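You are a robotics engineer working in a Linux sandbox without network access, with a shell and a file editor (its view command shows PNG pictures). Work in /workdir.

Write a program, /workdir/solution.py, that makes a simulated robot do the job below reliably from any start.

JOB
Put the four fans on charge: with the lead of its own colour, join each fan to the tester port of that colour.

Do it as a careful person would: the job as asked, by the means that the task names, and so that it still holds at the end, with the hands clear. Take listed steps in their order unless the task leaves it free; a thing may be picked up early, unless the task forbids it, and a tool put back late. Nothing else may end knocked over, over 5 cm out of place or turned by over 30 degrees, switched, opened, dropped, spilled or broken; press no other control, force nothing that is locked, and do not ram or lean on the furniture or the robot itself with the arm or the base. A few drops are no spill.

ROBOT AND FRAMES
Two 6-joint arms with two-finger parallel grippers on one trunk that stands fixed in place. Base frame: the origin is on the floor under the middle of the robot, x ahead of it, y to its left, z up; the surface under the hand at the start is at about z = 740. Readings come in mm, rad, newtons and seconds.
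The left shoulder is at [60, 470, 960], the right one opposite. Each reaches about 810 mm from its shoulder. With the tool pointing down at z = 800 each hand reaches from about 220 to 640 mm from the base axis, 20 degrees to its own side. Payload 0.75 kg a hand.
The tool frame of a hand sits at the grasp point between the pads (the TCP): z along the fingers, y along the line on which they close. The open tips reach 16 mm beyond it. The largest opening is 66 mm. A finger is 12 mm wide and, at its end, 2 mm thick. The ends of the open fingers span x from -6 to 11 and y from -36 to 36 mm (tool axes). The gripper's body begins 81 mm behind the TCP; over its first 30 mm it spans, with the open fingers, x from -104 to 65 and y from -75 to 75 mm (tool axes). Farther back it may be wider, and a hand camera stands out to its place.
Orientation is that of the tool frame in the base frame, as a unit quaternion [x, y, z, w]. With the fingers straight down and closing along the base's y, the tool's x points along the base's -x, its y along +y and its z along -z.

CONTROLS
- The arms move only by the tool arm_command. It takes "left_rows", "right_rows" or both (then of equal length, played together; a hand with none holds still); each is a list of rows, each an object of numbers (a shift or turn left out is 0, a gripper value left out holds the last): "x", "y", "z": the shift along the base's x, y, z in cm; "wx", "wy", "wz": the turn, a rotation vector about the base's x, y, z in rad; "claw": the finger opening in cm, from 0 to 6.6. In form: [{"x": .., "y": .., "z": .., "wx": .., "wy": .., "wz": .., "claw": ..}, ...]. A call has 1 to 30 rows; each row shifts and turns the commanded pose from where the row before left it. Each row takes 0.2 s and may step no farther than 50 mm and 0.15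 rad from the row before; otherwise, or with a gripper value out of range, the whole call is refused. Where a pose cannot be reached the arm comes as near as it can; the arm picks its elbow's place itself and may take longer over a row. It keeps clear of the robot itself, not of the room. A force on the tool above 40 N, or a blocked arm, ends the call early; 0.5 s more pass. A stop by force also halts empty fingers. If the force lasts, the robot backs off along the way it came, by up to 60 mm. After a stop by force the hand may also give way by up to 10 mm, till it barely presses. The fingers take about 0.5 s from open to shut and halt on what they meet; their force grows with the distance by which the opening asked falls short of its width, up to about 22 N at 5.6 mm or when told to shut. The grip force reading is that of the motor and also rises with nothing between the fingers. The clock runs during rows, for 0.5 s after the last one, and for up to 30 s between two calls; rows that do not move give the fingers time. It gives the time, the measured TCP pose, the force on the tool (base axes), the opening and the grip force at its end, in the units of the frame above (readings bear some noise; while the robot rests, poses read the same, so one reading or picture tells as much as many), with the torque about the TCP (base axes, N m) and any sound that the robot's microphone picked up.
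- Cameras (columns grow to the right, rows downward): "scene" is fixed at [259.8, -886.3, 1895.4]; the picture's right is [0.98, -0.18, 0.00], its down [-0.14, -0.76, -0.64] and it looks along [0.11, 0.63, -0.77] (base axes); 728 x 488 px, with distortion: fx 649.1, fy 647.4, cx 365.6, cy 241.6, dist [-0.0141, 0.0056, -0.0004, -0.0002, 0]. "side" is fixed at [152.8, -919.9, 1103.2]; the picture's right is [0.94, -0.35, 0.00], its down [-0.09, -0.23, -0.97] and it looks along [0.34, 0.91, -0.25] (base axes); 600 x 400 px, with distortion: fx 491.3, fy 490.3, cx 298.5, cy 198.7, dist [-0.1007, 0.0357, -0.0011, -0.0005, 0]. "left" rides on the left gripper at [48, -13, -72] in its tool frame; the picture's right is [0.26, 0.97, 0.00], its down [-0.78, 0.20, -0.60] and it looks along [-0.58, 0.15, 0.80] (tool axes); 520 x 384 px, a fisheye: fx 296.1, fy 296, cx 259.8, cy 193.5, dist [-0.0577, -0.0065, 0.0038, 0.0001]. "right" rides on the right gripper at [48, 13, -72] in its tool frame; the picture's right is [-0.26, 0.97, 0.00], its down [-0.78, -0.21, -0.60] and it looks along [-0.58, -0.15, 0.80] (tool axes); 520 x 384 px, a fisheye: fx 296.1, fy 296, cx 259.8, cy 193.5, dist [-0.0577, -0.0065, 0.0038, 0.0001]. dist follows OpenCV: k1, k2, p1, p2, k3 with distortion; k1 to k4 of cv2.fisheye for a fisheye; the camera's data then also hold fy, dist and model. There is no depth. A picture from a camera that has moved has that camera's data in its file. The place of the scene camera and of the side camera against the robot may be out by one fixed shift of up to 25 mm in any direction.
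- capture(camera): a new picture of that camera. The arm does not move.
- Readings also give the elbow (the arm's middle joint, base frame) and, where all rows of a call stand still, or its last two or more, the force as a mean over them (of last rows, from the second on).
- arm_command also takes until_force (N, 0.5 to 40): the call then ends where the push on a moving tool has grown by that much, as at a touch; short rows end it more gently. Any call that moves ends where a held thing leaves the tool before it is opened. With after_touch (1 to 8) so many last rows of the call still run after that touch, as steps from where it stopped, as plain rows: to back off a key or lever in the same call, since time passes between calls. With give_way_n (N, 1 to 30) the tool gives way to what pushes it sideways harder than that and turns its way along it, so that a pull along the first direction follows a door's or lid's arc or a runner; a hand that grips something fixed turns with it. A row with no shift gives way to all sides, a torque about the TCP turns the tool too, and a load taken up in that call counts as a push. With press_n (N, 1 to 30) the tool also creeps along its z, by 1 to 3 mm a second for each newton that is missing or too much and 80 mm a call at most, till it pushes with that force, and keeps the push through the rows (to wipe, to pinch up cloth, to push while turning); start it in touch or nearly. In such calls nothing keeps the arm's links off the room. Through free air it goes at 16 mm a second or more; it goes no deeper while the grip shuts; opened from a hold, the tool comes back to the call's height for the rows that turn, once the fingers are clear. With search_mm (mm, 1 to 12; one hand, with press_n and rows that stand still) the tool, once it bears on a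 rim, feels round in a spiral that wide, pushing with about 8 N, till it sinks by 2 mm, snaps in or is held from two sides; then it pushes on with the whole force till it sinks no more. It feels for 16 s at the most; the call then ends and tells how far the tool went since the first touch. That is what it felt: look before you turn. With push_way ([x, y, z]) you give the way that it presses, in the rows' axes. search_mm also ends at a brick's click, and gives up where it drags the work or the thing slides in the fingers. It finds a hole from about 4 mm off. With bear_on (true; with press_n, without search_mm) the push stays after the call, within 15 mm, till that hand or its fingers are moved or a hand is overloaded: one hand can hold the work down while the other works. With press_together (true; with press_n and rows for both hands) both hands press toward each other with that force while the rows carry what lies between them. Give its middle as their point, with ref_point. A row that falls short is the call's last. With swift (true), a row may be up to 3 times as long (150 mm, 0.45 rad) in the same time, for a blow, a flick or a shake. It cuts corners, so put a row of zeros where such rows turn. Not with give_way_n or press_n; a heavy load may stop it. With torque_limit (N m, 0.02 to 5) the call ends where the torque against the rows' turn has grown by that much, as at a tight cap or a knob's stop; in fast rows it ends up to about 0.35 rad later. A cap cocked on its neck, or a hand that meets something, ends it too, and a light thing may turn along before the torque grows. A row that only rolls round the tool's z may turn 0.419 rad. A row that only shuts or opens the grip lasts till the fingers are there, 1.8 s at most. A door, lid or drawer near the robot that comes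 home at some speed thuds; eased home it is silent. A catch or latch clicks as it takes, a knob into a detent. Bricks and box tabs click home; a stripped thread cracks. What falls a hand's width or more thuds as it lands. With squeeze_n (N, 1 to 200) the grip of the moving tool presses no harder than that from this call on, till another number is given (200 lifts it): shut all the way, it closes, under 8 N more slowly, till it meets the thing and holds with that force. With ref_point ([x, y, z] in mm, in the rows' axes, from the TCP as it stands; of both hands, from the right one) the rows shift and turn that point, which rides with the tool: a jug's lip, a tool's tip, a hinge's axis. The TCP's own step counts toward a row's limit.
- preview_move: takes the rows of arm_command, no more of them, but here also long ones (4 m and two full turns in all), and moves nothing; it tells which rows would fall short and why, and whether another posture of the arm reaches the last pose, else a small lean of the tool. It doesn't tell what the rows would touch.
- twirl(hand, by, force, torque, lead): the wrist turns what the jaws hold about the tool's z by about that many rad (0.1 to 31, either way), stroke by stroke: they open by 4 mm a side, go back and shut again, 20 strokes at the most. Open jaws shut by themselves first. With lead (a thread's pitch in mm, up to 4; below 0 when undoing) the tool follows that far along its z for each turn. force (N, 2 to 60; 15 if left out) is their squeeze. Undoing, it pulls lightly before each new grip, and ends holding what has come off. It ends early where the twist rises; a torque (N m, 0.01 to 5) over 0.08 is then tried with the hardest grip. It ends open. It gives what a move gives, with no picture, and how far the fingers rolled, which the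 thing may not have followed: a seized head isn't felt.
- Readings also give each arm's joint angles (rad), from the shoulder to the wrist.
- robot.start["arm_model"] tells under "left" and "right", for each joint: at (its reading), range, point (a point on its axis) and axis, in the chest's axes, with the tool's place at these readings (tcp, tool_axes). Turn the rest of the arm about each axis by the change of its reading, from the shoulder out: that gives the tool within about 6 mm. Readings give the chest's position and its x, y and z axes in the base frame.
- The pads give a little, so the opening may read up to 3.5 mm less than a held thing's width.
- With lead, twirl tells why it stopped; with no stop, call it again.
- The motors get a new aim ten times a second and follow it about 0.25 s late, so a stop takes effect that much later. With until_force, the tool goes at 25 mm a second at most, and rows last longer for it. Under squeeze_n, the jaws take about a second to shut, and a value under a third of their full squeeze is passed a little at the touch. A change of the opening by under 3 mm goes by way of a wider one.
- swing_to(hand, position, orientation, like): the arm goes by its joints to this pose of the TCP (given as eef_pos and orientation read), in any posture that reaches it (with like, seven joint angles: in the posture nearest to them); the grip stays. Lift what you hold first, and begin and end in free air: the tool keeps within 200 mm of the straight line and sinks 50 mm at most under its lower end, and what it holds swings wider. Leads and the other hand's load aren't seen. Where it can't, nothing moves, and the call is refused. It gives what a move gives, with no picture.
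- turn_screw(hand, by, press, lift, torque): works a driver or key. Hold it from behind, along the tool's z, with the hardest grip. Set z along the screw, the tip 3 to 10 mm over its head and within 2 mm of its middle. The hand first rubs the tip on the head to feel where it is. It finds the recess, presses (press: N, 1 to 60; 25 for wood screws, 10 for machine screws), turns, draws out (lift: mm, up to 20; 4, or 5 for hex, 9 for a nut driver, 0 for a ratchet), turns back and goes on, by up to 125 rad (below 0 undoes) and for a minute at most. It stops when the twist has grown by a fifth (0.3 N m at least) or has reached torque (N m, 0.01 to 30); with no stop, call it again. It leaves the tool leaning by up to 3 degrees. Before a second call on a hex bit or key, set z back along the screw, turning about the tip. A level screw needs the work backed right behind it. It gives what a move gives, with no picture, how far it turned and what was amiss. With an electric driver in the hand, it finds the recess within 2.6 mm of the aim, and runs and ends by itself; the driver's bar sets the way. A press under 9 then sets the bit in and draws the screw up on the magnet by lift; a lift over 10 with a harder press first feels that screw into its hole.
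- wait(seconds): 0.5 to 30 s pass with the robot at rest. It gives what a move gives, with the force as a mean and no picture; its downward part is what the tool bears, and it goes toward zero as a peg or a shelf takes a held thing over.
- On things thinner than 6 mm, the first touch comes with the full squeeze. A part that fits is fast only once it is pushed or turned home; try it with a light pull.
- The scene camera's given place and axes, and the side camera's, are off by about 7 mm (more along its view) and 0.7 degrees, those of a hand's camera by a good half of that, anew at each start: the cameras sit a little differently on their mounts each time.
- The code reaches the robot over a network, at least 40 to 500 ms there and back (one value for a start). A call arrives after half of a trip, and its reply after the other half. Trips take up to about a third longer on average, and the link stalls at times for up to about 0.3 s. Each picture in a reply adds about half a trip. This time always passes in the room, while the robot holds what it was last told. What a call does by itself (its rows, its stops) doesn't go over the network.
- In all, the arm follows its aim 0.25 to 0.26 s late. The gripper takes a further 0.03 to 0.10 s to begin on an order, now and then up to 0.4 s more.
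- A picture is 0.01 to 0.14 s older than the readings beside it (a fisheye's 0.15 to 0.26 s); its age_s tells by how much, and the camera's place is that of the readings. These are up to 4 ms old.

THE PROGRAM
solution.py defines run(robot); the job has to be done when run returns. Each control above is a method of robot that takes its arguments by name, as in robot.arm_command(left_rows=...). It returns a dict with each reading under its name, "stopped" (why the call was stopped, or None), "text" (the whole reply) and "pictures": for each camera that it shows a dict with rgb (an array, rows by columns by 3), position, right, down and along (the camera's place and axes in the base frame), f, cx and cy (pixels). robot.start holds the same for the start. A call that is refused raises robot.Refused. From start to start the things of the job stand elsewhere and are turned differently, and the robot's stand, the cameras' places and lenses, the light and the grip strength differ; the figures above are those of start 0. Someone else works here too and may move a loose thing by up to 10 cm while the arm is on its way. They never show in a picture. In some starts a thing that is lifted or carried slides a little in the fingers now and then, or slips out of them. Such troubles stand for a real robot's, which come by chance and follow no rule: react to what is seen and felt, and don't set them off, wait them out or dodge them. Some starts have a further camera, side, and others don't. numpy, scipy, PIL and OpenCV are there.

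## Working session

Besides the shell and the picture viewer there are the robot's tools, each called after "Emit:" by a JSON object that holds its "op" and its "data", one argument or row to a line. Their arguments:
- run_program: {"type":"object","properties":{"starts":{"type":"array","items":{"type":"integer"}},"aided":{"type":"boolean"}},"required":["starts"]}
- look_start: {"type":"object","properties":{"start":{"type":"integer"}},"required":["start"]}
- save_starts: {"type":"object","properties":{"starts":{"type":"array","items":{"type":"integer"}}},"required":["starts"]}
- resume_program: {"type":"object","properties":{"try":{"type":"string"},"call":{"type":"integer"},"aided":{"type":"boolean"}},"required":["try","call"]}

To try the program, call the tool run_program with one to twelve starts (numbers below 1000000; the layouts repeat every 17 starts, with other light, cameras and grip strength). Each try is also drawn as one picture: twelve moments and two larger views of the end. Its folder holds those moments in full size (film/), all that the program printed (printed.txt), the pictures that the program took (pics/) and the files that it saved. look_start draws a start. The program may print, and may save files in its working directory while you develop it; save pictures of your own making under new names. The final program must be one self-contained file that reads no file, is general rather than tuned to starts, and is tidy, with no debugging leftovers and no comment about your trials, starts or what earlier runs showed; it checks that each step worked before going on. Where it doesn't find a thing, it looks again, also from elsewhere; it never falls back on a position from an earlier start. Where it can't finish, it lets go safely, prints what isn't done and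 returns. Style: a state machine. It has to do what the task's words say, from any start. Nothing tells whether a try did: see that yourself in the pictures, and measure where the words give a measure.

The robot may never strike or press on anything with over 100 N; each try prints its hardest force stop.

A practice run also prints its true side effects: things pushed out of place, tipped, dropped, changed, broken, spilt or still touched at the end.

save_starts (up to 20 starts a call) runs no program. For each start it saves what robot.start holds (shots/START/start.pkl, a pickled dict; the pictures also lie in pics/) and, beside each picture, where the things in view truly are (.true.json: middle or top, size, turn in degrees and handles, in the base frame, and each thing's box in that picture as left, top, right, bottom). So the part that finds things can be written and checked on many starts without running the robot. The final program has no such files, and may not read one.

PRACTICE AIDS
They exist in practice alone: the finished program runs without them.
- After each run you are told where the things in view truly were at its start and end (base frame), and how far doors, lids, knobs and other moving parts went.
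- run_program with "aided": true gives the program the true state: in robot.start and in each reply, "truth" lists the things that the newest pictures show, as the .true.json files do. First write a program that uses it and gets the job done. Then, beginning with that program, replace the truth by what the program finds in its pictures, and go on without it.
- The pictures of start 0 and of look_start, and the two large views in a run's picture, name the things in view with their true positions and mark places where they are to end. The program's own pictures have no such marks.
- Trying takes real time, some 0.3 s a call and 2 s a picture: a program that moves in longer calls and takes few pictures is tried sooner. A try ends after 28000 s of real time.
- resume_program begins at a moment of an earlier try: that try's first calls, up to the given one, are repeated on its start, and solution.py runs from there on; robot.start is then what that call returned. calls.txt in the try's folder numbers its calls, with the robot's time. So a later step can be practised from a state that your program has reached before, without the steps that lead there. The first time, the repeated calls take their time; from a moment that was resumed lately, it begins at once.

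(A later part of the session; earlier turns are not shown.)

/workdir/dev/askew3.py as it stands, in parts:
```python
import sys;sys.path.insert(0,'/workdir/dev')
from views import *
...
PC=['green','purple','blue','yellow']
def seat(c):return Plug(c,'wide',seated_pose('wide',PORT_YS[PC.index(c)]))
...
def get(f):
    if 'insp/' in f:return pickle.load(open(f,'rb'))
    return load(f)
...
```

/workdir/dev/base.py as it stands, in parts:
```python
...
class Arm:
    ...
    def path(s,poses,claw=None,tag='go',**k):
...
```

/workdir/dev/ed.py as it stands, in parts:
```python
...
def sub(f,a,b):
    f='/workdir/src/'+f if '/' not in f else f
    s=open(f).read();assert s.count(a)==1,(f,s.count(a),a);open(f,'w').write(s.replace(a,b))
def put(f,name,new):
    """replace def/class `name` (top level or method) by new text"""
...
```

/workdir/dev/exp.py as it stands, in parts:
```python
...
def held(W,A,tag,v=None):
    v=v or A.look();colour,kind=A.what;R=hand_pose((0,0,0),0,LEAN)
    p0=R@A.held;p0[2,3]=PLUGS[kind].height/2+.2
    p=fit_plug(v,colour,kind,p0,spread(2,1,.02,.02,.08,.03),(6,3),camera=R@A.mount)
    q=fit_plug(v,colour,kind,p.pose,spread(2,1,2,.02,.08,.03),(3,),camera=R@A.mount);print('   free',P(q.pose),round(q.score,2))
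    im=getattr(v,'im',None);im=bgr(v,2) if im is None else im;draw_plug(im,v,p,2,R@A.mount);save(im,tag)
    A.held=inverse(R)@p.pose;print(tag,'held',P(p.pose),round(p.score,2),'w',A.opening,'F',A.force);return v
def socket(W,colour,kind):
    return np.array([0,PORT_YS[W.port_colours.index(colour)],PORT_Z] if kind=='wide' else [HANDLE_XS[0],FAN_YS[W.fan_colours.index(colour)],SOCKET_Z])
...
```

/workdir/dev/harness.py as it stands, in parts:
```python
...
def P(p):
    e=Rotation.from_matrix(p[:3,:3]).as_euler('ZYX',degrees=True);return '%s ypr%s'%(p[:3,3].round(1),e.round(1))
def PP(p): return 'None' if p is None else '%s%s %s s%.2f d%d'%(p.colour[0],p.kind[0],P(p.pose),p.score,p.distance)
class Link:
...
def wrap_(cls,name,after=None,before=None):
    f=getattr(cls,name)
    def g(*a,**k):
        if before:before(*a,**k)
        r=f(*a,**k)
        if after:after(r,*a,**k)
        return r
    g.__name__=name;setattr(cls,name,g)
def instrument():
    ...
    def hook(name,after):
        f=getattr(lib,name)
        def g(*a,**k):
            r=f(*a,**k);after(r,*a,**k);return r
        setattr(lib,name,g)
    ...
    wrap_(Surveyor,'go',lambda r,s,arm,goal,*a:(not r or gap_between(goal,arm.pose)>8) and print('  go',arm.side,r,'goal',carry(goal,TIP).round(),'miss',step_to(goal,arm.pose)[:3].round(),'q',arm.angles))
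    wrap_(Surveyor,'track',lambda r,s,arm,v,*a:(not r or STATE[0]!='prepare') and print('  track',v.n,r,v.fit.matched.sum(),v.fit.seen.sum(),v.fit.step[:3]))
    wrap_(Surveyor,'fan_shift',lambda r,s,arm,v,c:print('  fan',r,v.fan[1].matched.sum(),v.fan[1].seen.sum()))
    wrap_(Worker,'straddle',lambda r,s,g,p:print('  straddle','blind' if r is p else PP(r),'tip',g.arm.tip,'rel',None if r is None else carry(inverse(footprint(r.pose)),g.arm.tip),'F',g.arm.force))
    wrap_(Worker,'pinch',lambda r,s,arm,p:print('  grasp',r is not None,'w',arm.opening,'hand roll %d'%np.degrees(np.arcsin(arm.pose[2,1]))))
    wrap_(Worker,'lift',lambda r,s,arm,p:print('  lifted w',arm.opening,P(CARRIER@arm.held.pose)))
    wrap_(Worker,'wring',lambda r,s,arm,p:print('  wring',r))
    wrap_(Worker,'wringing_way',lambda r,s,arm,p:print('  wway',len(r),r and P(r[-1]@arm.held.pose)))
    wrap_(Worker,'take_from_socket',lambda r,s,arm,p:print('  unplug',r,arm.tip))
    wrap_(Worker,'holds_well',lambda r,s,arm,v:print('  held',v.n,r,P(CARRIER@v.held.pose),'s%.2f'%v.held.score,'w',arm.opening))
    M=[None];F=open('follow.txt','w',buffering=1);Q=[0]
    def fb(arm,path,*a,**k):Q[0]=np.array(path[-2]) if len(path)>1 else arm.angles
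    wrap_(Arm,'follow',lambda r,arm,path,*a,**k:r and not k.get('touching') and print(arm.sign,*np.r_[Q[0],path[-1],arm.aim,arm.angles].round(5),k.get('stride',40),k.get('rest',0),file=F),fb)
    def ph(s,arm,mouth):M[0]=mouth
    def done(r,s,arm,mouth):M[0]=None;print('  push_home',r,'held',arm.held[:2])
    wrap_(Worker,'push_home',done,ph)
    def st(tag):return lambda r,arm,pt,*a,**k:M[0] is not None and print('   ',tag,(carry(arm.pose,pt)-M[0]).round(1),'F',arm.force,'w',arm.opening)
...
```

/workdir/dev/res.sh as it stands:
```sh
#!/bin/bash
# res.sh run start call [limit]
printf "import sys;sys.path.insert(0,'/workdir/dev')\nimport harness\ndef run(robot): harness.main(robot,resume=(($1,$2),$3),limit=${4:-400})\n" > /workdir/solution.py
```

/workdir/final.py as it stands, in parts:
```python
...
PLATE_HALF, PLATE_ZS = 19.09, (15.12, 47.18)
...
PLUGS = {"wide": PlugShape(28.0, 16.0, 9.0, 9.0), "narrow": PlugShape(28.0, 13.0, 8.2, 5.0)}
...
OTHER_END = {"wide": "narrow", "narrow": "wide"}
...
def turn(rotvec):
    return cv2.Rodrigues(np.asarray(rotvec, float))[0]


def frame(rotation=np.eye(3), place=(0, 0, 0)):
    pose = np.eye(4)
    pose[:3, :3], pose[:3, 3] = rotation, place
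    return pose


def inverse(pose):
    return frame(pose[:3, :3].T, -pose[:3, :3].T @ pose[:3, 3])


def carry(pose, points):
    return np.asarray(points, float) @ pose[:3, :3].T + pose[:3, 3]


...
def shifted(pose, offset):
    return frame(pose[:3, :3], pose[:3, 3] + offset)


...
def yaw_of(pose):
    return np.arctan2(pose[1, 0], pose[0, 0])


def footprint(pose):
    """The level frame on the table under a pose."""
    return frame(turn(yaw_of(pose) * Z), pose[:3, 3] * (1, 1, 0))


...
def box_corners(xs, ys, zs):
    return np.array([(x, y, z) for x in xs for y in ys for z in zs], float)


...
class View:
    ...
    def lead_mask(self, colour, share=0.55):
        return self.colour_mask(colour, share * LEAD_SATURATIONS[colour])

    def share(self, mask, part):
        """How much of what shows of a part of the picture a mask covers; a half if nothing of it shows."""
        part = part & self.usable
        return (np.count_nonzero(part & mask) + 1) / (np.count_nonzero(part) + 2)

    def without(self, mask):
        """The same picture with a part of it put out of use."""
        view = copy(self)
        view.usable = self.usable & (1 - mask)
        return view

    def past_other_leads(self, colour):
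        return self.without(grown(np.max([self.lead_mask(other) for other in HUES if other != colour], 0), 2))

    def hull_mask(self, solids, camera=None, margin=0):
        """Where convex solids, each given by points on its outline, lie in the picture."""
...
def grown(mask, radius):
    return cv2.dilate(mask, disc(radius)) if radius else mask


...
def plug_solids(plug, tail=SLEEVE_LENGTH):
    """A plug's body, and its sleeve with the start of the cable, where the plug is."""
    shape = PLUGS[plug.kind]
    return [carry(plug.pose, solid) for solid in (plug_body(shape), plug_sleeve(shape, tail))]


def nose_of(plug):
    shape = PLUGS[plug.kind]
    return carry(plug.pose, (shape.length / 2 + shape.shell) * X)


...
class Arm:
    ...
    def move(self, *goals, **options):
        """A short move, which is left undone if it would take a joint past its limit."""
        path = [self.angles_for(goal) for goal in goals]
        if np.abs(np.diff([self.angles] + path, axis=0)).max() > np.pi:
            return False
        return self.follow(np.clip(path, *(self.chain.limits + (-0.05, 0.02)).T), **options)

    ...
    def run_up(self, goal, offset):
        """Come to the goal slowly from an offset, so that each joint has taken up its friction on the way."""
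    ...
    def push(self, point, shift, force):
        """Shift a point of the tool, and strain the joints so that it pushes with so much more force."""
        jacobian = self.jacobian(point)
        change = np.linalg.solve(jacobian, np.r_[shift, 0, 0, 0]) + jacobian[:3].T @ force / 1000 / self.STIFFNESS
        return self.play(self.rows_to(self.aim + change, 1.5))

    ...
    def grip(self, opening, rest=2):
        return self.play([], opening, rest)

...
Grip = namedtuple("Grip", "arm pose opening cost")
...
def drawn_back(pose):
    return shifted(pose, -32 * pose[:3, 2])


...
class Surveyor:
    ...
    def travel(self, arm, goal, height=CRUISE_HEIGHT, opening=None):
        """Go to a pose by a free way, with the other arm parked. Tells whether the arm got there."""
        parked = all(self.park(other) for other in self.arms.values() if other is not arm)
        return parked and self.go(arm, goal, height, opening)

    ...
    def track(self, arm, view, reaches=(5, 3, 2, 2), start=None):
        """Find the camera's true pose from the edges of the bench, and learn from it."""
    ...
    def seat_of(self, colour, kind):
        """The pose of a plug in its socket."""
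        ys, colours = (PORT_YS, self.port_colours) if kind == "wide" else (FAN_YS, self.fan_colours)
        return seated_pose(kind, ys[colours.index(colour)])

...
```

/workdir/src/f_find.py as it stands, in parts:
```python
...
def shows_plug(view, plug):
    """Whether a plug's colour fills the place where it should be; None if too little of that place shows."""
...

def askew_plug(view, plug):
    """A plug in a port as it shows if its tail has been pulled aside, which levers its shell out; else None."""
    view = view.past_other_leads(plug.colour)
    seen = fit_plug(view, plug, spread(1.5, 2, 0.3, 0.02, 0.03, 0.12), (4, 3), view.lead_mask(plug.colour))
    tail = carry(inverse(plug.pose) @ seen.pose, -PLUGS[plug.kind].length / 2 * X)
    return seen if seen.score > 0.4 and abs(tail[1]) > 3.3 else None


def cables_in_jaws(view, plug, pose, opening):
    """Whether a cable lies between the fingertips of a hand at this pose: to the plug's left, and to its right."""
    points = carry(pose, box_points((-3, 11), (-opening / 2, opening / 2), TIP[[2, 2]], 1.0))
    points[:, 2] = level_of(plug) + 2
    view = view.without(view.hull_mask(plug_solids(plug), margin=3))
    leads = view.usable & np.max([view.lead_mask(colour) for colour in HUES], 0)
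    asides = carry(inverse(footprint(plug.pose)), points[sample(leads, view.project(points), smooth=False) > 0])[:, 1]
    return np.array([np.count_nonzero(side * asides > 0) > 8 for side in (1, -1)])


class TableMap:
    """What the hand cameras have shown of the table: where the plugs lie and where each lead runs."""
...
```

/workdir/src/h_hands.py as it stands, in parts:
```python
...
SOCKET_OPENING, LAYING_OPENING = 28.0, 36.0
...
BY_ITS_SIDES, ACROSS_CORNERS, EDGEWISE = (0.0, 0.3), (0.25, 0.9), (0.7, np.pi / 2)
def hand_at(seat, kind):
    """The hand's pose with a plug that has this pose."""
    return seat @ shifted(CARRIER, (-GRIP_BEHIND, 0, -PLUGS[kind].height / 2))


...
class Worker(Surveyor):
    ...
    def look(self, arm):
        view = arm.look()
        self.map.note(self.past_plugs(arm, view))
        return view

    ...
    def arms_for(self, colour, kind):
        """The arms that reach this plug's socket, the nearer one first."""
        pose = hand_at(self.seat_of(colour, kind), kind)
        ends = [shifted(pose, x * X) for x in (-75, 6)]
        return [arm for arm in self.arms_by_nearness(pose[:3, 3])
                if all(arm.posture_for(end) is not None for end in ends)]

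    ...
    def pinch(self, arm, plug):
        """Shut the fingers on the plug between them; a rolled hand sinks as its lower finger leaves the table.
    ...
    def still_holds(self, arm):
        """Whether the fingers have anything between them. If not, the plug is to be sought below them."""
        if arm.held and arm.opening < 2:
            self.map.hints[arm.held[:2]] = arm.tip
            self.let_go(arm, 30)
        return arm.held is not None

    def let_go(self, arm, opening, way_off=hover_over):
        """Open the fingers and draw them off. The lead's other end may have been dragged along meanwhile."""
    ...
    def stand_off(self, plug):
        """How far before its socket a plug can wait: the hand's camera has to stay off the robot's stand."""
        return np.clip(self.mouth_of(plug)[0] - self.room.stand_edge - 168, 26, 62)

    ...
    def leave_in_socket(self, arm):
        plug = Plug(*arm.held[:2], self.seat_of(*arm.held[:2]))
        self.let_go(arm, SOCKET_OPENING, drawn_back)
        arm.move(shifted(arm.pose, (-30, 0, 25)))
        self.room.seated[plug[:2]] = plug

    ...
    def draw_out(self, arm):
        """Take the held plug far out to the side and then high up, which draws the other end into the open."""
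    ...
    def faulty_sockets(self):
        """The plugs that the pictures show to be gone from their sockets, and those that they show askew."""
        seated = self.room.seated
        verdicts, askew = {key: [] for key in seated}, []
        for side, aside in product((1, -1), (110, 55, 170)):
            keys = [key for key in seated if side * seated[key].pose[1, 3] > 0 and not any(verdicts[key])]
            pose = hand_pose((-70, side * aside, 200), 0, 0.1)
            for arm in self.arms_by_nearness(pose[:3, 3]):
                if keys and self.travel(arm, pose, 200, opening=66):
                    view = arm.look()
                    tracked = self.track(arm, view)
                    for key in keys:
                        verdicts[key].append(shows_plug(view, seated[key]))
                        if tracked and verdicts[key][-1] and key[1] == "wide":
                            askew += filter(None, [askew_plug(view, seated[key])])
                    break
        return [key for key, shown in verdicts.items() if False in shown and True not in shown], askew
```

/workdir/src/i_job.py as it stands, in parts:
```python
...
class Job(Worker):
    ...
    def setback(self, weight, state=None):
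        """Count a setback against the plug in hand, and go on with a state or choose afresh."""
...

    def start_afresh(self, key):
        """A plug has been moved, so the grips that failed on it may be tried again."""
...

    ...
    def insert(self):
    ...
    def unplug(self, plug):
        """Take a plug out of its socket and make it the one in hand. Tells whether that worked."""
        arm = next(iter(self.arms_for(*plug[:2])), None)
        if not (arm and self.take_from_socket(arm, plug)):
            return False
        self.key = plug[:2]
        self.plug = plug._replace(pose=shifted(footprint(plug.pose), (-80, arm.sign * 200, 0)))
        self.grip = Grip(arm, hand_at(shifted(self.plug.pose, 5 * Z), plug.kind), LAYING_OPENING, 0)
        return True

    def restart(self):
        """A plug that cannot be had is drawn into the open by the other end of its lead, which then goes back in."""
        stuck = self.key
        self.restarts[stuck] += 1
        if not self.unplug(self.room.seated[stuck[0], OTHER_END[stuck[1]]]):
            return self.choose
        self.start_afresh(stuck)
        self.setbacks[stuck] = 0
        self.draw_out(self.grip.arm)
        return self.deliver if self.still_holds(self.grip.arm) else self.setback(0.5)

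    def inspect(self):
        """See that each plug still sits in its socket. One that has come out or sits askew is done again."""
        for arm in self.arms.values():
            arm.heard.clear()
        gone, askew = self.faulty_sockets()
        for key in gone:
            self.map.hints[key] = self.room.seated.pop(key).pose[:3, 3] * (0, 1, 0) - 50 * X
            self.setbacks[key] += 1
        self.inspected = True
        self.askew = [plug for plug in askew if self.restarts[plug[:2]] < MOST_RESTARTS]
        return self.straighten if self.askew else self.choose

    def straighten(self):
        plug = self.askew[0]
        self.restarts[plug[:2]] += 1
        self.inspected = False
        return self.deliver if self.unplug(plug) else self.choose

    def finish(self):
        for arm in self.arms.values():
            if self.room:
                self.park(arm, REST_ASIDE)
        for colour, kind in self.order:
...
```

View /workdir/v/m.png

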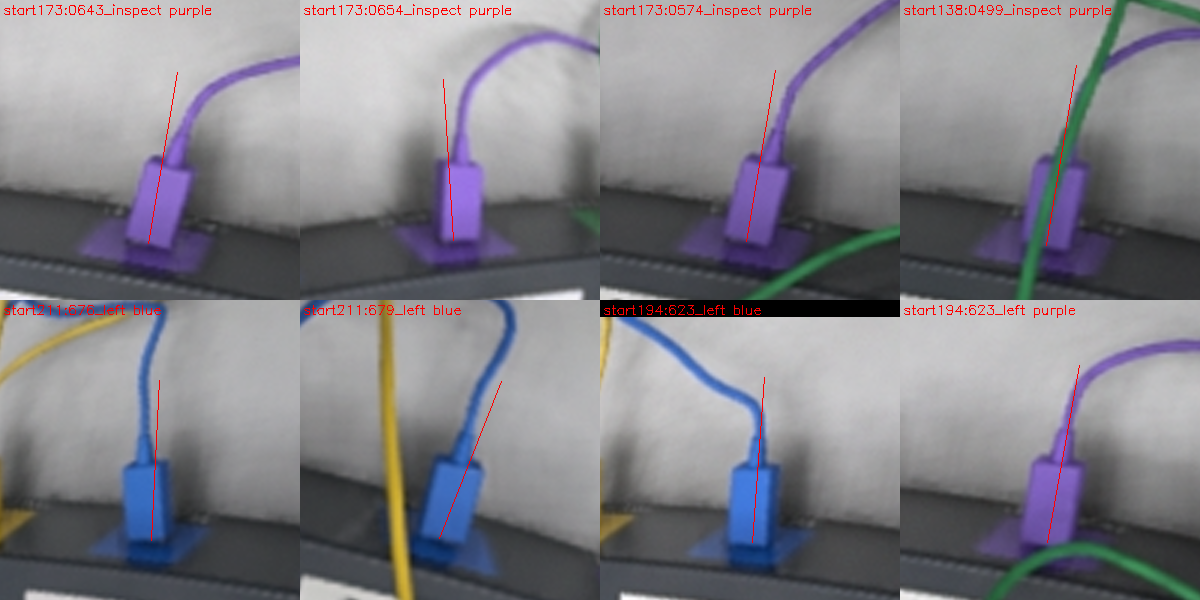

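```bash
cd /workdir && sed -n 160,315p src/d_arm.py; grep -n -A4 "^def drawn_back" src/*.py; ls runs/057_start173/ck | tail -4; ls runs/052_start79/ck | head -20;  ls runs/053_start143/ck | sed -n '/07[0-9][0-9]/p'; cat dev/ed.py
```

```text
    @property
    def pose(self):
        return self.calibration.true_pose(self.angles, self.read_pose) @ self.slop

    @property
    def tip(self):
        return carry(self.pose, TIP)

    @property
    def shoulder(self):
        return carry(self.calibration.bench, self.chain.points[1])

    @property
    def aim(self):
        return self.chain.solve(self.command)

    @property
    def lag(self):
        return self.command[:3, 3] - self.read_pose[:3, 3]

    def resting_aim(self, angles):
        """The aim that holds the joints at these angles against the arm's weight."""
        return angles + self.bias - self.SAG * self.chain.weight_torques(angles)

    def angles_for(self, goal):
        return self.calibration.angles_for(goal @ inverse(self.slop))

    def posture_for(self, goal):
        """The joint angles for a pose, or None if it is out of reach."""
        angles = self.angles_for(goal)
        return angles if self.chain.allows(angles) else None

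    def balks_at(self, angles):
        return any(np.abs(angles - other)[:3].max() < 0.12 for other in self.refused + self.dead_ends)

    def jacobian(self, point):
        """How a point of the tool and the tool's axes follow the joints."""
        jacobian = self.chain.jacobian(self.angles)
        jacobian[:3] += np.cross(jacobian[3:].T, self.read_pose[:3, :3] @ point).T
        return np.kron(np.eye(2), (self.pose @ inverse(self.read_pose))[:3, :3]) @ jacobian

    def give(self):
        """By how many mm the fingertips yield to each newton from below."""
        return (self.jacobian(TIP)[2] ** 2 / self.STIFFNESS).sum() / 1000

    def rows_by(self, step, stride):
        """Rows that nudge the command by a step, in whole tenths of a mm, no farther than the stride at a time."""
        count = int(max(1, np.ceil(np.linalg.norm(step[:3]) / stride), np.ceil(np.linalg.norm(step[3:]) / 0.13)))
        shifts = np.diff(np.round(np.linspace(np.zeros(3), step[:3], count + 1), 1), axis=0)
        self.command = nudged(self.command, np.r_[shifts.sum(0), step[3:]])
        return [np.r_[shift, step[3:] / count] for shift in shifts]

    def rows_to(self, aim, stride):
        return self.rows_by(step_to(self.chain.pose(aim), self.command), stride)

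    def rows_along(self, shift, stride):
        return self.rows_by(np.r_[(self.read_pose @ inverse(self.pose))[:3, :3] @ shift, 0, 0, 0], stride)

    def send(self, rows, opening):
        """Make one call, unless the robot refuses it or foresees that it would fall short."""
        claw = {} if opening is None else {"claw": float(opening) / 10}
        steps = [dict(zip(self.ROW_KEYS, map(float, row / self.ROW_UNITS)), **claw) for row in rows]
        order = {self.side + "_rows": steps}
        try:
            far = np.linalg.norm(np.cumsum(rows, 0)[:, :3], axis=1).max() > 15
            if far and "fall short" in self.robot.preview_move(**order)["text"]:
                return False
            self.note(self.robot.arm_command(**order))
        except self.robot.Refused:
            return False
        return True

    def play(self, rows, opening=None, rest=0):
        """Run the rows; tells whether the arm went all the way."""
        rows = rows + rest * [self.PAUSE]
        for first in range(0, len(rows), 30):
            if not self.send(rows[first:first + 30], opening):
                self.refused.append(self.aim)
                for row in rows[first:][::-1]:
                    self.command = nudged(self.command, -row)
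                return False
            if self.reply["stopped"] or "out of reach" in self.reply["text"]:
                self.command = self.read_pose
                return False
        return True

    def follow(self, path, opening=None, stride=40.0, rest=0, touching=False):
        """Go through sets of joint angles, all joints moving evenly, so that the wrist bends as planned."""
        rows, aim, angles = [], self.aim, self.angles
        for target in path:
            lag = self.FRICTION * np.clip((target - angles) / 0.004, -1, 1)
            end = self.resting_aim(target) + lag
            step = step_to(self.chain.pose(end), self.chain.pose(aim))
            count = int(max(1.1 * np.linalg.norm(step[:3]) / stride, np.linalg.norm(step[3:]) / 0.115,
                            np.abs(end - aim).max() / 0.13)) + 1
            rows += [self.PAUSE] if rows else []
            for between in np.linspace(aim, end, count + 1)[1:]:
                rows += self.rows_to(between, 48)
            aim, angles = end, target
        done = self.play(rows, opening, rest)
        if done and not touching:
            self.learn_bias(angles, 0.4 * (np.abs(lag) >= self.FRICTION))
        return done

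    def move(self, *goals, **options):
        """A short move, which is left undone if it would take a joint past its limit."""
        path = [self.angles_for(goal) for goal in goals]
        if np.abs(np.diff([self.angles] + path, axis=0)).max() > np.pi:
            return False
        return self.follow(np.clip(path, *(self.chain.limits + (-0.05, 0.02)).T), **options)

    def learn_bias(self, wanted, gain):
        """Learn from a miss in free air. A large one shows that the robot aims elsewhere than was thought."""
        miss = step_to(self.chain.pose(wanted), self.read_pose)
        if np.linalg.norm(miss[:3]) > 15 or np.linalg.norm(miss[3:]) > 0.08:
            self.command = nudged(self.command, -miss)
        elif wanted[4] > 0.25:
            self.bias = np.clip(self.bias + gain * (wanted - self.angles), -0.03, 0.03)

    def run_up(self, goal, offset):
        """Come to the goal slowly from an offset, so that each joint has taken up its friction on the way."""
        end = self.angles_for(goal)
        start = self.angles_for(shifted(goal, offset))
        aim = self.resting_aim(end) + self.FRICTION * np.clip((end - start) / 0.006, -1, 1)
        ramp = step_to(self.chain.pose(end), self.chain.pose(start)) * (1, 1, 1, 0, 0, 0)
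        rows = self.rows_by(step_to(nudged(self.chain.pose(aim), -ramp), self.command), 30) + [self.PAUSE]
        done = self.play(rows + self.rows_by(ramp, 3))
        if done:
            self.learn_bias(end, 0.6)
        self.usual_lag = self.lag
        return done

    def creep(self, point, place, stride=3.0):
        """Carry on from a run-up till a point of the tool is at a place. A turn would make the wrist jump."""
        done = self.play(self.rows_along(place - carry(self.pose, point) + self.usual_lag - self.lag, stride))
        self.usual_lag = 0.55 * self.usual_lag + 0.45 * self.lag
        return done

    def push(self, point, shift, force):
        """Shift a point of the tool, and strain the joints so that it pushes with so much more force."""
        jacobian = self.jacobian(point)
        change = np.linalg.solve(jacobian, np.r_[shift, 0, 0, 0]) + jacobian[:3].T @ force / 1000 / self.STIFFNESS
        return self.play(self.rows_to(self.aim + change, 1.5))

    def settle(self, goal, sink):
        """Come straight down to a pose from just above it, and a little beyond so as to touch."""
        return self.play(self.rows_along(carry(goal, TIP) - self.tip - sink * Z, 5))

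    def relax(self):
        """Take the strain out of the joints, so that the hand stays put when it lets go."""
        self.play(self.rows_to(self.resting_aim(self.angles), 4))

    def grip(self, opening, rest=2):
        return self.play([], opening, rest)

src/e_plan.py:20:def drawn_back(pose):
src/e_plan.py-21-    return shifted(pose, -32 * pose[:3, 2])
src/e_plan.py-22-
src/e_plan.py-23-
src/e_plan.py-24-def under_arches(places):
0550.pkl
0552.pkl
0571.pkl
0579.pkl
0864.pkl
0877.pkl
0881.pkl
0898.pkl
0901.pkl
0912.pkl
0916.pkl
0936.pkl
0944.pkl
0957.pkl
0959.pkl
0978.pkl
0986.pkl
0704.pkl
0706.pkl
0724.pkl
0730.pkl
0743.pkl
0755.pkl
0758.pkl
0764.pkl
0770.pkl
0776.pkl
0782.pkl
0792.pkl
0794.pkl
import re
def sub(f,a,b):
    f='/workdir/src/'+f if '/' not in f else f
    s=open(f).read();assert s.count(a)==1,(f,s.count(a),a);open(f,'w').write(s.replace(a,b))
def put(f,name,new):
    """replace def/class `name` (top level or method) by new text"""
    f='/workdir/src/'+f if '/' not in f else f
    s=open(f).read();m=list(re.finditer(r'^( *)(def|class) %s\b'%name,s,re.M));assert len(m)==1,(f,name,len(m));m=m[0];ind=len(m.group(1))
    e=re.compile(r'\n+(?= {0,%d}[^ \n)\]])'%ind).search(s,m.end());end=e.start() if e else len(s.rstrip('\n'))
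    tail=s[end:]
    if not new.strip():tail=tail.lstrip('\n')
    open(f,'w').write(s[:m.start()]+new.strip('\n')+tail)
```

```bash
cd /workdir && diff -rq src old/src_v11; python3 - <<'E'
import sys;sys.path.insert(0,'/workdir/dev')
from ed import *
put('f_find.py','askew_plug','''
def askew_plug(view, plug):
    """A plug in a port as it shows if its tail has been pulled aside, which levers its shell out; else None."""
    shape = PLUGS[plug.kind]
    pivot = carry(plug.pose, (shape.length + shape.shell) / 2 * X)
    plate = box_corners((0,), pivot[1] + (-PLATE_HALF, PLATE_HALF), PLATE_ZS)
    view = view.past_other_leads(plug.colour).without(view.hull_mask([plate], margin=2))
    mask = view.lead_mask(plug.colour)

    def swung(degrees):
        return plug._replace(pose=frame(turn(np.radians(degrees) * Z), pivot) @ shifted(plug.pose, -pivot))

    def suits(degrees):
        outline = view.hull_mask(plug_solids(swung(degrees)))
        return view.share(mask, outline) - view.share(mask, grown(outline, 3) - outline)

    best = max(range(-20, 21), key=suits)
    return swung(best) if abs(best) > 4 and suits(best) > suits(0) + 0.27 else None
''')
sub('f_find.py',"plate = box_corners((0,), pivot[1] + (-PLATE_HALF, PLATE_HALF), PLATE_ZS)","plate = box_corners((0,), (pivot[1] - PLATE_HALF, pivot[1] + PLATE_HALF), PLATE_ZS)")
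put('h_hands.py','take_from_socket','''
    def grip_in_socket(self, plug):
        """Take hold of a plug where it sits in its socket. Gives the arm that holds it, or None."""
        arm, pose = next(iter(self.arms_for(*plug[:2])), None), hand_at(plug.pose, plug.kind)
        if not (arm and self.travel(arm, drawn_back(pose), opening=0) and arm.grip(SOCKET_OPENING)
                and self.track(arm, arm.look())):
            return None
        if not (arm.run_up(pose, -20 * pose[:3, 2]) and self.pinch(arm, plug) == BY_ITS_SIDES):
            self.let_go(arm, SOCKET_OPENING, drawn_back)
            return None
        arm.held = plug._replace(pose=inverse(pose) @ plug.pose)
        return arm

    def pull_out(self, arm):
        del self.room.seated[arm.held[:2]]
        arm.move(shifted(arm.pose, -min(50, self.stand_off(arm.held) + 5) * X), stride=5, touching=True)
        arm.heard.clear()
        return self.still_holds(arm)

    def press_straight(self, arm):
        """Turn the held plug straight in its socket and press it home."""
        if arm.move(hand_at(self.seat_of(*arm.held[:2]), arm.held.kind), stride=2, touching=True):
            arm.push(nose_of(arm.held), 2 * X, 10 * X)
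        self.leave_in_socket(arm)
''')
put('i_job.py','unplug','')
put('i_job.py','restart','''
    def restart(self):
        """A plug that cannot be had is drawn into the open by the other end of its lead, which then goes back in."""
        stuck = self.key
        self.restarts[stuck] += 1
        plug = self.room.seated[stuck[0], OTHER_END[stuck[1]]]
        arm = self.grip_in_socket(plug)
        if not (arm and self.pull_out(arm)):
            return self.choose
        self.key = plug[:2]
        self.plug = plug._replace(pose=shifted(footprint(plug.pose), (-80, arm.sign * 200, 0)))
        self.grip = Grip(arm, hand_at(shifted(self.plug.pose, 5 * Z), plug.kind), LAYING_OPENING, 0)
        self.start_afresh(stuck)
        self.setbacks[stuck] = 0
        self.draw_out(arm)
        return self.deliver if self.still_holds(arm) else self.setback(0.5)
''')
put('i_job.py','straighten','''
    def straighten(self):
        plug = self.askew[0]
        self.restarts[plug[:2]] += 1
        self.inspected = False
        arm = self.grip_in_socket(plug)
        if arm:
            self.press_straight(arm)
        return self.choose
''')
sub('i_job.py','''One that has come out or sits askew is done again.''','''One that has come out is done again.''')
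sub('/workdir/dev/harness.py',"""wrap_(Worker,'take_from_socket',lambda r,s,arm,p:print('  unplug',r,arm.tip))""","""wrap_(Worker,'grip_in_socket',lambda r,s,p:print('  grip_in_socket',r and (r.tip,r.force),PP(p)))
    wrap_(Worker,'leave_in_socket',before=lambda s,arm:STATE[0]=='straighten' and print('  pressed',P(arm.pose@arm.held.pose),arm.force))
    hook('askew_plug',lambda r,v,p:r and print('  askew',v.n,PP(r)))""")
E
sed -n '/def insert/,/def finish/p' src/i_job.py | sed -n 16,24p
cat > dev/askew4.py <<'E'
import sys;sys.path.insert(0,'/workdir/dev')
from askew3 import *
def two(f):
    v=get(f);return [(v.name,c,round(np.degrees(yaw_of(r.pose)))) for c in PC if shows_plug(v,seat(c)) for r in [askew_plug(v,seat(c))] if r]
if __name__=='__main__':
    fs=sorted(glob.glob('/workdir/runs/0[3-5]*/views/*inspect*')+glob.glob('/workdir/v/insp/*.pkl'));print(len(fs))
    with Pool(6) as p:print(*[x for r in p.map(two,fs) for x in r],sep='\n')
E
OMP_NUM_THREADS=1 python3 dev/askew4.py; dev/res.sh 57 173 571 12
```

```text
        return self.setback(1, self.relocate)

    def restart(self):
        """A plug that cannot be had is drawn into the open by the other end of its lead, which then goes back in."""
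        stuck = self.key
        self.restarts[stuck] += 1
        plug = self.room.seated[stuck[0], OTHER_END[stuck[1]]]
        arm = self.grip_in_socket(plug)
        if not (arm and self.pull_out(arm)):
175
('042_start79:0703_inspect', 'purple', -11)
('042_start79:0705_inspect', 'purple', -11)
('042_start79:0707_inspect', 'purple', -11)
('042_start79:0710_inspect', 'purple', -13)
('051_start79:0944_inspect', 'purple', -10)
('051_start79:0949_inspect', 'purple', -10)
('052_start79:0939_inspect', 'purple', -10)
('052_start79:0944_inspect', 'purple', -10)
('053_start143:0727_inspect', 'purple', -14)
('053_start143:0730_inspect', 'purple', -17)
('055_start143:0727_inspect', 'purple', -14)
('055_start143:0730_inspect', 'purple', -17)
('056_start173:0643_inspect', 'purple', -7)
('056_start173:0646_inspect', 'purple', -7)
('056_start173:0649_inspect', 'purple', -7)
('056_start173:0654_inspect', 'purple', -8)
('057_start173:0574_inspect', 'purple', -6)
('057_start173:0579_inspect', 'purple', -6)
('059_start211:676_left', 'blue', 6)
('059_start211:679_left', 'blue', 5)
bash: dev/res.sh: Permission denied
```

Emit:
{"op": "resume_program", "data": {
  "try": "057_start173",
  "call": 571
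}}

```text
start 173: the program ran to its end; ended at 816 s after 48 calls; force stops 0; side effects: none; picture: runs/060_start173/film.png
truly, at the start (base frame, mm): purple lead middle [402.0, 535.0, 742.0]; purple wide plug middle [516.0, 491.0, 744.0], turned -122.0 degrees; purple narrow plug middle [489.0, 451.0, 744.0], turned -122.0 degrees; green lead middle [565.0, 321.0, 743.0]; green wide plug middle [631.0, 259.0, 744.0], turned -114.0 degrees; green narrow plug middle [611.0, 216.0, 744.0], turned -114.0 degrees; yellow lead middle [382.0, -181.0, 742.0]; yellow wide plug middle [502.0, -198.0, 744.0], turned -103.0 degrees; yellow narrow plug middle [493.0, -212.0, 744.0], turned -102.0 degrees; blue lead middle [454.0, -292.0, 742.0]; blue wide plug middle [564.0, -344.0, 744.0], turned -125.0 degrees; blue narrow plug middle [535.0, -381.0, 744.0], turned -128.0 degrees; hand fan middle [555.0, 209.0, 898.0], turned -90.0 degrees; hand fan middle [555.0, -109.0, 898.0], turned -90.0 degrees; hand fan middle [555.0, 103.0, 898.0], turned -90.0 degrees; hand fan middle [555.0, -3.0, 898.0], turned -90.0 degrees
truly, at the end (base frame, mm): purple lead middle [396.0, 191.0, 779.0]; purple wide plug middle [446.0, 94.0, 771.0], turned -96.0 degrees; purple narrow plug middle [511.0, 209.0, 870.0], turned -90.0 degrees; green lead middle [421.0, 171.0, 787.0]; green wide plug middle [447.0, 175.0, 771.0], turned -90.0 degrees; green narrow plug middle [512.0, 103.0, 871.0], turned 90.0 degrees; yellow lead middle [379.0, -11.0, 811.0]; yellow wide plug middle [448.0, -75.0, 771.0], turned -90.0 degrees; yellow narrow plug middle [511.0, -3.0, 872.0], turned -90.0 degrees; blue lead middle [384.0, -87.0, 792.0]; blue wide plug middle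 [448.0, 8.0, 771.0], turned -90.0 degrees; blue narrow plug middle [511.0, -109.0, 871.0], turned -91.0 degrees; hand fan middle [555.0, 103.0, 898.0], turned -90.0 degrees; hand fan middle [555.0, -3.0, 898.0], turned -90.0 degrees; hand fan middle [555.0, 209.0, 898.0], turned -90.0 degrees; hand fan middle [555.0, -109.0, 898.0], turned -90.0 degrees
The left hand's camera did not find the tester.
Not done: the wide plug of the green lead is not in its socket.
Not done: the wide plug of the purple lead is not in its socket.
Not done: the wide plug of the blue lead is not in its socket.
Not done: the wide plug of the yellow lead is not in its socket.
Not done: the narrow plug of the green lead is not in its socket.
Not done: the narrow plug of the purple lead is not in its socket.
Not done: the narrow plug of the blue lead is not in its socket.
Not done: the narrow plug of the yellow lead is not in its socket.
```

```bash
cd /workdir && bash dev/res.sh 57 173 571 12; cat solution.py
```

```text
import sys;sys.path.insert(0,'/workdir/dev')
import harness
def run(robot): harness.main(robot,resume=((57,173),571),limit=12)
```

Emit:
{"op": "resume_program", "data": {
  "try": "057_start173",
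  "call": 571
}}

```text
start 173: the program ran to its end; ended at 821 s after 40 calls; force stops 0; side effects: none; picture: runs/061_start173/film.png
truly, at the start (base frame, mm): purple lead middle [402.0, 535.0, 742.0]; purple wide plug middle [516.0, 491.0, 744.0], turned -122.0 degrees; purple narrow plug middle [489.0, 451.0, 744.0], turned -122.0 degrees; green lead middle [565.0, 321.0, 743.0]; green wide plug middle [631.0, 259.0, 744.0], turned -114.0 degrees; green narrow plug middle [611.0, 216.0, 744.0], turned -114.0 degrees; yellow lead middle [382.0, -181.0, 742.0]; yellow wide plug middle [502.0, -198.0, 744.0], turned -103.0 degrees; yellow narrow plug middle [493.0, -212.0, 744.0], turned -102.0 degrees; blue lead middle [454.0, -292.0, 742.0]; blue wide plug middle [564.0, -344.0, 744.0], turned -125.0 degrees; blue narrow plug middle [535.0, -381.0, 744.0], turned -128.0 degrees; hand fan middle [555.0, 209.0, 898.0], turned -90.0 degrees; hand fan middle [555.0, -109.0, 898.0], turned -90.0 degrees; hand fan middle [555.0, 103.0, 898.0], turned -90.0 degrees; hand fan middle [555.0, -3.0, 898.0], turned -90.0 degrees
truly, at the end (base frame, mm): purple lead middle [400.0, 189.0, 779.0]; purple wide plug middle [448.0, 92.0, 771.0], turned -90.0 degrees; purple narrow plug middle [511.0, 209.0, 870.0], turned -90.0 degrees; green lead middle [425.0, 172.0, 786.0]; green wide plug middle [447.0, 175.0, 771.0], turned -90.0 degrees; green narrow plug middle [512.0, 103.0, 871.0], turned 90.0 degrees; yellow lead middle [379.0, -11.0, 811.0]; yellow wide plug middle [448.0, -75.0, 771.0], turned -90.0 degrees; yellow narrow plug middle [511.0, -3.0, 872.0], turned -90.0 degrees; blue lead middle [384.0, -87.0, 792.0]; blue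 wide plug middle [448.0, 8.0, 771.0], turned -90.0 degrees; blue narrow plug middle [511.0, -109.0, 871.0], turned -91.0 degrees; hand fan middle [555.0, 209.0, 898.0], turned -90.0 degrees
seated 8 t=821 sb=2.5
```

```bash
cd /workdir && grep -v shows $(ls -d runs/* | tail -1)/out.txt | cut -c1-200
```

```text
== inspect call 571 t=770 ('green', 'narrow') sb 0.5 
  track 574 True 162 182 [ 0.14 -0.45  0.23]
  askew 574 pw [-13.9  43.9  30.7] ypr[-6.  0.  0.] s1.00 d0
  track 579 True 162 180 [-0.26  0.02 -0.1 ]
== straighten call 579 t=779 ('green', 'narrow') sb 0.5 
  track 585 True 104 111 [ 0.38 -0.1  -0.07]
  grasp True w 15.0 hand roll 0
  grip_in_socket (array([-13.8 ,  44.51,  27.12]), array([ 1.6, -2.1,  0.3])) pw [-13.9  43.9  30.7] ypr[-6.  0.  0.] s1.00 d0
  pressed [-10.8  41.8  31.7] ypr[ 0.7 -0.1 -0.3] [-12.1   1.9   1. ]
== choose call 599 t=806 ('green', 'narrow') sb 0.5 
== inspect call 599 t=806 ('green', 'narrow') sb 0.5 
  track 602 True 161 180 [ 0.09 -0.15  0.26]
  track 607 True 161 177 [-0.35 -0.03 -0.21]
== choose call 607 t=814 ('green', 'narrow') sb 0.5 
== finish call 607 t=814 ('green', 'narrow') sb 0.5 
END seated 8 calls 611 t 820.6 {('green', 'wide'): 0.5, ('purple', 'wide'): 0.5, ('yellow', 'wide'): 0.5, ('green', 'narrow'): 0.5, ('purple', 'narrow'): 0.5}
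```

```bash
cd /workdir && bash dev/res.sh 53 143 724 60; grep -l "== restart" runs/05*/out.txt | xargs grep -n "== restart" | cut -c1-120
```

```text
runs/053_start142/out.txt:284:== restart call 566 t=800 ('purple', 'narrow') sb 8.1 
runs/055_start143/out.txt:153:== restart call 941 t=1583 ('green', 'narrow') sb 9.0 
runs/055_start143/out.txt:458:== restart call 1638 t=3077 ('green', 'narrow') sb 8.2 
runs/056_start173/out.txt:361:== restart call 588 t=771 ('green', 'narrow') sb 9.0 
runs/057_start173/out.txt:81:== restart call 375 t=499 ('green', 'narrow') sb 8.0 
```

Emit:
{"op": "resume_program", "data": {
  "try": "053_start143",
  "call": 724
}}

```text
start 143: the program ran to its end; ended at 1291 s after 33 calls; force stops 0; side effects: none; picture: runs/062_start143/film.png
truly, at the start (base frame, mm): purple lead middle [338.0, 607.0, 742.0]; purple wide plug middle [450.0, 560.0, 744.0], turned -124.0 degrees; purple narrow plug middle [422.0, 521.0, 744.0], turned -124.0 degrees; green lead middle [419.0, 478.0, 742.0]; green wide plug middle [540.0, 504.0, 744.0], turned -94.0 degrees; green narrow plug middle [535.0, 456.0, 744.0], turned -94.0 degrees; yellow lead middle [279.0, -175.0, 743.0]; yellow wide plug middle [371.0, -95.0, 744.0], turned -60.0 degrees; yellow narrow plug middle [394.0, -137.0, 745.0], turned -60.0 degrees; blue lead middle [417.0, -150.0, 742.0]; blue wide plug middle [538.0, -137.0, 744.0], turned -95.0 degrees; blue narrow plug middle [533.0, -185.0, 744.0], turned -95.0 degrees; hand fan middle [505.0, -9.0, 898.0], turned -90.0 degrees; hand fan middle [505.0, 97.0, 898.0], turned -90.0 degrees; hand fan middle [505.0, 309.0, 898.0], turned -90.0 degrees; hand fan middle [505.0, 203.0, 898.0], turned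 -90.0 degrees
truly, at the end (base frame, mm): purple lead middle [426.0, 308.0, 824.0]; purple wide plug middle [397.0, 192.0, 770.0], turned -90.0 degrees; purple narrow plug middle [461.0, 309.0, 871.0], turned 91.0 degrees; green lead middle [362.0, 203.0, 796.0]; green wide plug middle [398.0, 275.0, 771.0], turned -90.0 degrees; green narrow plug middle [459.0, 204.0, 869.0], turned -92.0 degrees; yellow lead middle [359.0, 107.0, 794.0]; yellow wide plug middle [397.0, 25.0, 771.0], turned -90.0 degrees; yellow narrow plug middle [462.0, 97.0, 870.0], turned -90.0 degrees; blue lead middle [376.0, 81.0, 804.0]; blue wide plug middle [397.0, 108.0, 771.0], turned -90.0 degrees; blue narrow plug middle [462.0, -9.0, 871.0], turned 90.0 degrees; hand fan middle [505.0, 309.0, 898.0], turned -90.0 degrees; hand fan middle [506.0, 203.0, 898.0], turned -90.0 degrees
seated 8 t=1291 sb=5.1
```

```bash
cd /workdir && grep -v shows $(ls -d runs/* | tail -1)/out.txt | cut -c1-200 | head -50
```

```text
== inspect call 724 t=1242 ('green', 'narrow') sb 0.5 
  track 727 True 143 182 [ 0.26 -0.09  0.04]
  askew 727 pw [-13.5  46.5  30.7] ypr[-14.   0.   0.] s1.00 d0
  track 730 True 144 177 [-0.07  0.18  0.03]
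== straighten call 730 t=1247 ('green', 'narrow') sb 0.5 
  track 734 True 96 117 [ 0.11 -0.13  0.01]
  grasp True w 15.5 hand roll 0
  grip_in_socket (array([-16.16,  46.93,  27.98]), array([-2.8, -0.1,  0.7])) pw [-13.5  46.5  30.7] ypr[-14.   0.   0.] s1.00 d0
  pressed [-12.1  41.8  31.6] ypr[0.4 0.1 0.3] [-15.2   6.    8. ]
== choose call 747 t=1277 ('green', 'narrow') sb 0.5 
== inspect call 747 t=1277 ('green', 'narrow') sb 0.5 
  track 750 True 145 181 [0.06 0.08 0.03]
  track 753 True 137 176 [ 0.02  0.25 -0.19]
== choose call 753 t=1284 ('green', 'narrow') sb 0.5 
== finish call 753 t=1284 ('green', 'narrow') sb 0.5 
END seated 8 calls 757 t 1291.0 {('blue', 'wide'): 3.6, ('yellow', 'narrow'): 0.5, ('purple', 'narrow'): 0.5, ('green', 'narrow'): 0.5}
```

```bash
cd /workdir; cat solution.py; diff -r old/src_v11 src | head -150; ls runs | tail -4; sed -n 78,100p runs/057_start173/out.txt | cut -c1-160; ls runs/057_start173/ck | sed -n '/03[6-9][0-9]/p' | tr '\n' ' '
```

```text
import sys;sys.path.insert(0,'/workdir/dev')
import harness
def run(robot): harness.main(robot,resume=((53,143),724),limit=60)
diff -r old/src_v11/f_find.py src/f_find.py
199,202c199,213
<     view = view.past_other_leads(plug.colour)
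<     seen = fit_plug(view, plug, spread(1.5, 2, 0.3, 0.02, 0.03, 0.12), (4, 3), view.lead_mask(plug.colour))
<     tail = carry(inverse(plug.pose) @ seen.pose, -PLUGS[plug.kind].length / 2 * X)
<     return seen if seen.score > 0.4 and abs(tail[1]) > 3.3 else None
---
>     shape = PLUGS[plug.kind]
>     pivot = carry(plug.pose, (shape.length + shape.shell) / 2 * X)
>     plate = box_corners((0,), (pivot[1] - PLATE_HALF, pivot[1] + PLATE_HALF), PLATE_ZS)
>     view = view.past_other_leads(plug.colour).without(view.hull_mask([plate], margin=2))
>     mask = view.lead_mask(plug.colour)
> 
>     def swung(degrees):
>         return plug._replace(pose=frame(turn(np.radians(degrees) * Z), pivot) @ shifted(plug.pose, -pivot))
> 
>     def suits(degrees):
>         outline = view.hull_mask(plug_solids(swung(degrees)))
>         return view.share(mask, outline) - view.share(mask, grown(outline, 3) - outline)
> 
>     best = max(range(-20, 21), key=suits)
>     return swung(best) if abs(best) > 4 and suits(best) > suits(0) + 0.27 else None
diff -r old/src_v11/h_hands.py src/h_hands.py
248,251c248,251
<     def take_from_socket(self, arm, plug):
<         """Pull a plug straight out of its socket."""
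<         pose = hand_at(plug.pose, plug.kind)
<         if not (self.travel(arm, drawn_back(pose), opening=0) and arm.grip(SOCKET_OPENING)
---
>     def grip_in_socket(self, plug):
>         """Take hold of a plug where it sits in its socket. Gives the arm that holds it, or None."""
>         arm, pose = next(iter(self.arms_for(*plug[:2])), None), hand_at(plug.pose, plug.kind)
>         if not (arm and self.travel(arm, drawn_back(pose), opening=0) and arm.grip(SOCKET_OPENING)
253c253
<             return False
---
>             return None
256,257c256
<             return False
<         del self.room.seated[plug[:2]]
---
>             return None
259c258,262
<         arm.move(shifted(arm.pose, -min(50, self.stand_off(plug) + 5) * X), stride=5, touching=True)
---
>         return arm
> 
>     def pull_out(self, arm):
>         del self.room.seated[arm.held[:2]]
>         arm.move(shifted(arm.pose, -min(50, self.stand_off(arm.held) + 5) * X), stride=5, touching=True)
261a265,270
> 
>     def press_straight(self, arm):
>         """Turn the held plug straight in its socket and press it home."""
>         if arm.move(hand_at(self.seat_of(*arm.held[:2]), arm.held.kind), stride=2, touching=True):
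>             arm.push(nose_of(arm.held), 2 * X, 10 * X)
>         self.leave_in_socket(arm)
diff -r old/src_v11/i_job.py src/i_job.py
217,226d216
<     def unplug(self, plug):
<         """Take a plug out of its socket and make it the one in hand. Tells whether that worked."""
<         arm = next(iter(self.arms_for(*plug[:2])), None)
<         if not (arm and self.take_from_socket(arm, plug)):
<             return False
<         self.key = plug[:2]
<         self.plug = plug._replace(pose=shifted(footprint(plug.pose), (-80, arm.sign * 200, 0)))
<         self.grip = Grip(arm, hand_at(shifted(self.plug.pose, 5 * Z), plug.kind), LAYING_OPENING, 0)
<         return True
< 
231c221,223
<         if not self.unplug(self.room.seated[stuck[0], OTHER_END[stuck[1]]]):
---
>         plug = self.room.seated[stuck[0], OTHER_END[stuck[1]]]
>         arm = self.grip_in_socket(plug)
>         if not (arm and self.pull_out(arm)):
232a225,227
>         self.key = plug[:2]
>         self.plug = plug._replace(pose=shifted(footprint(plug.pose), (-80, arm.sign * 200, 0)))
>         self.grip = Grip(arm, hand_at(shifted(self.plug.pose, 5 * Z), plug.kind), LAYING_OPENING, 0)
235,236c230,231
<         self.draw_out(self.grip.arm)
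<         return self.deliver if self.still_holds(self.grip.arm) else self.setback(0.5)
---
>         self.draw_out(arm)
>         return self.deliver if self.still_holds(arm) else self.setback(0.5)
239c234
<         """See that each plug still sits in its socket. One that has come out or sits askew is done again."""
---
>         """See that each plug still sits in its socket. One that has come out is done again."""
254c249,252
<         return self.deliver if self.unplug(plug) else self.choose
---
>         arm = self.grip_in_socket(plug)
>         if arm:
>             self.press_straight(arm)
>         return self.choose
059_start215
060_start173
061_start173
062_start143
  look 375 eye [  72. -350.  237.] 
  cpu 10.8
== choose call 375 t=499 ('green', 'narrow') sb 8.0 
== restart call 375 t=499 ('green', 'narrow') sb 8.0 
  track 381 True 65 72 [-0.03  0.33 -0.08]
  grasp True w 15.3 hand roll 0
   !call 388 stopped None heard pop 
  unplug True [-68.57 125.52  22.96]
  draw_out True [ 39.77 539.25 431.6 ]
== deliver call 392 t=532 ('green', 'wide') sb 0.5 
== insert call 394 t=539 ('green', 'wide') sb 0.5 
  track 395 True 47 56 [-0.04 -0.05  0.11]
  held 395 True [5.5 0.5 5.2] ypr[ 0.7 -0.7 -0. ] s0.86 w 15.2
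  track 399 True 39 44 [-0.04  0.05 -0.18]
  held 399 True [5.3 0.5 5.4] ypr[ 0.9 -1.4 -0.1] s0.79 w 15.2
    creep [-6.   0.1 -0.8] F [-3.   2.   1.7] w 15.2
    creep [-2.  -0.5 -0.2] F [-1.8  3.4  1.9] w 15.2
    creep [ 2.8  0.4 -0.2] F [-1.8  3.1  1.4] w 15.2
    push [ 4.4  0.5 -0.7] F [-5.2  2.7  0.3] w 15.2
    push [ 5.7  0.4 -0.7] F [-9.6  3.2  2.3] w 15.2
    push [ 7.4  0.6 -0.6] F [-11.5   0.6   1.5] w 15.2
    push [ 8.1  0.4 -0.5] F [-14.5   2.7   1.1] w 15.2
   !call 407 stopped None heard snap 
0375.pkl 0392.pkl 0394.pkl 
```

```bash
cd /workdir && bash dev/res.sh 57 173 375 3
```

```text
(no output)
```

Emit:
{"op": "resume_program", "data": {
  "try": "057_start173",
  "call": 375
}}

```text
start 173: the program ran to its end; ended at 560 s after 37 calls; force stops 0; side effects: none; picture: runs/063_start173/film.png
truly, at the start (base frame, mm): purple lead middle [402.0, 535.0, 742.0]; purple wide plug middle [516.0, 491.0, 744.0], turned -122.0 degrees; purple narrow plug middle [489.0, 451.0, 744.0], turned -122.0 degrees; green lead middle [565.0, 321.0, 743.0]; green wide plug middle [631.0, 259.0, 744.0], turned -114.0 degrees; green narrow plug middle [611.0, 216.0, 744.0], turned -114.0 degrees; yellow lead middle [382.0, -181.0, 742.0]; yellow wide plug middle [502.0, -198.0, 744.0], turned -103.0 degrees; yellow narrow plug middle [493.0, -212.0, 744.0], turned -102.0 degrees; blue lead middle [454.0, -292.0, 742.0]; blue wide plug middle [564.0, -344.0, 744.0], turned -125.0 degrees; blue narrow plug middle [535.0, -381.0, 744.0], turned -128.0 degrees; hand fan middle [555.0, 209.0, 898.0], turned -90.0 degrees; hand fan middle [555.0, -109.0, 898.0], turned -90.0 degrees; hand fan middle [555.0, 103.0, 898.0], turned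 -90.0 degrees; hand fan middle [555.0, -3.0, 898.0], turned -90.0 degrees
truly, at the end (base frame, mm): purple lead middle [404.0, 259.0, 746.0]; purple wide plug middle [447.0, 94.0, 771.0], turned -97.0 degrees; purple narrow plug middle [388.0, 465.0, 744.0], turned -5.0 degrees; green lead middle [392.0, 324.0, 752.0]; green wide plug middle [446.0, 175.0, 772.0], turned -90.0 degrees; green narrow plug middle [418.0, 519.0, 744.0], turned 125.0 degrees; yellow lead middle [348.0, -167.0, 747.0]; yellow wide plug middle [448.0, -75.0, 771.0], turned -90.0 degrees; yellow narrow plug middle [465.0, -272.0, 744.0], turned -119.0 degrees; blue lead middle [369.0, -133.0, 750.0]; blue wide plug middle [448.0, 8.0, 771.0], turned -90.0 degrees; blue narrow plug middle [460.0, -299.0, 745.0], turned -141.0 degrees; hand fan middle [555.0, 209.0, 898.0], turned -90.0 degrees; hand fan middle [555.0, 103.0, 898.0], turned -90.0 degrees; hand fan middle [555.0, -3.0, 898.0], turned -90.0 degrees; hand fan middle [555.0, -109.0, 898.0], turned -90.0 degrees
seated 4 t=560 sb=1.5
```

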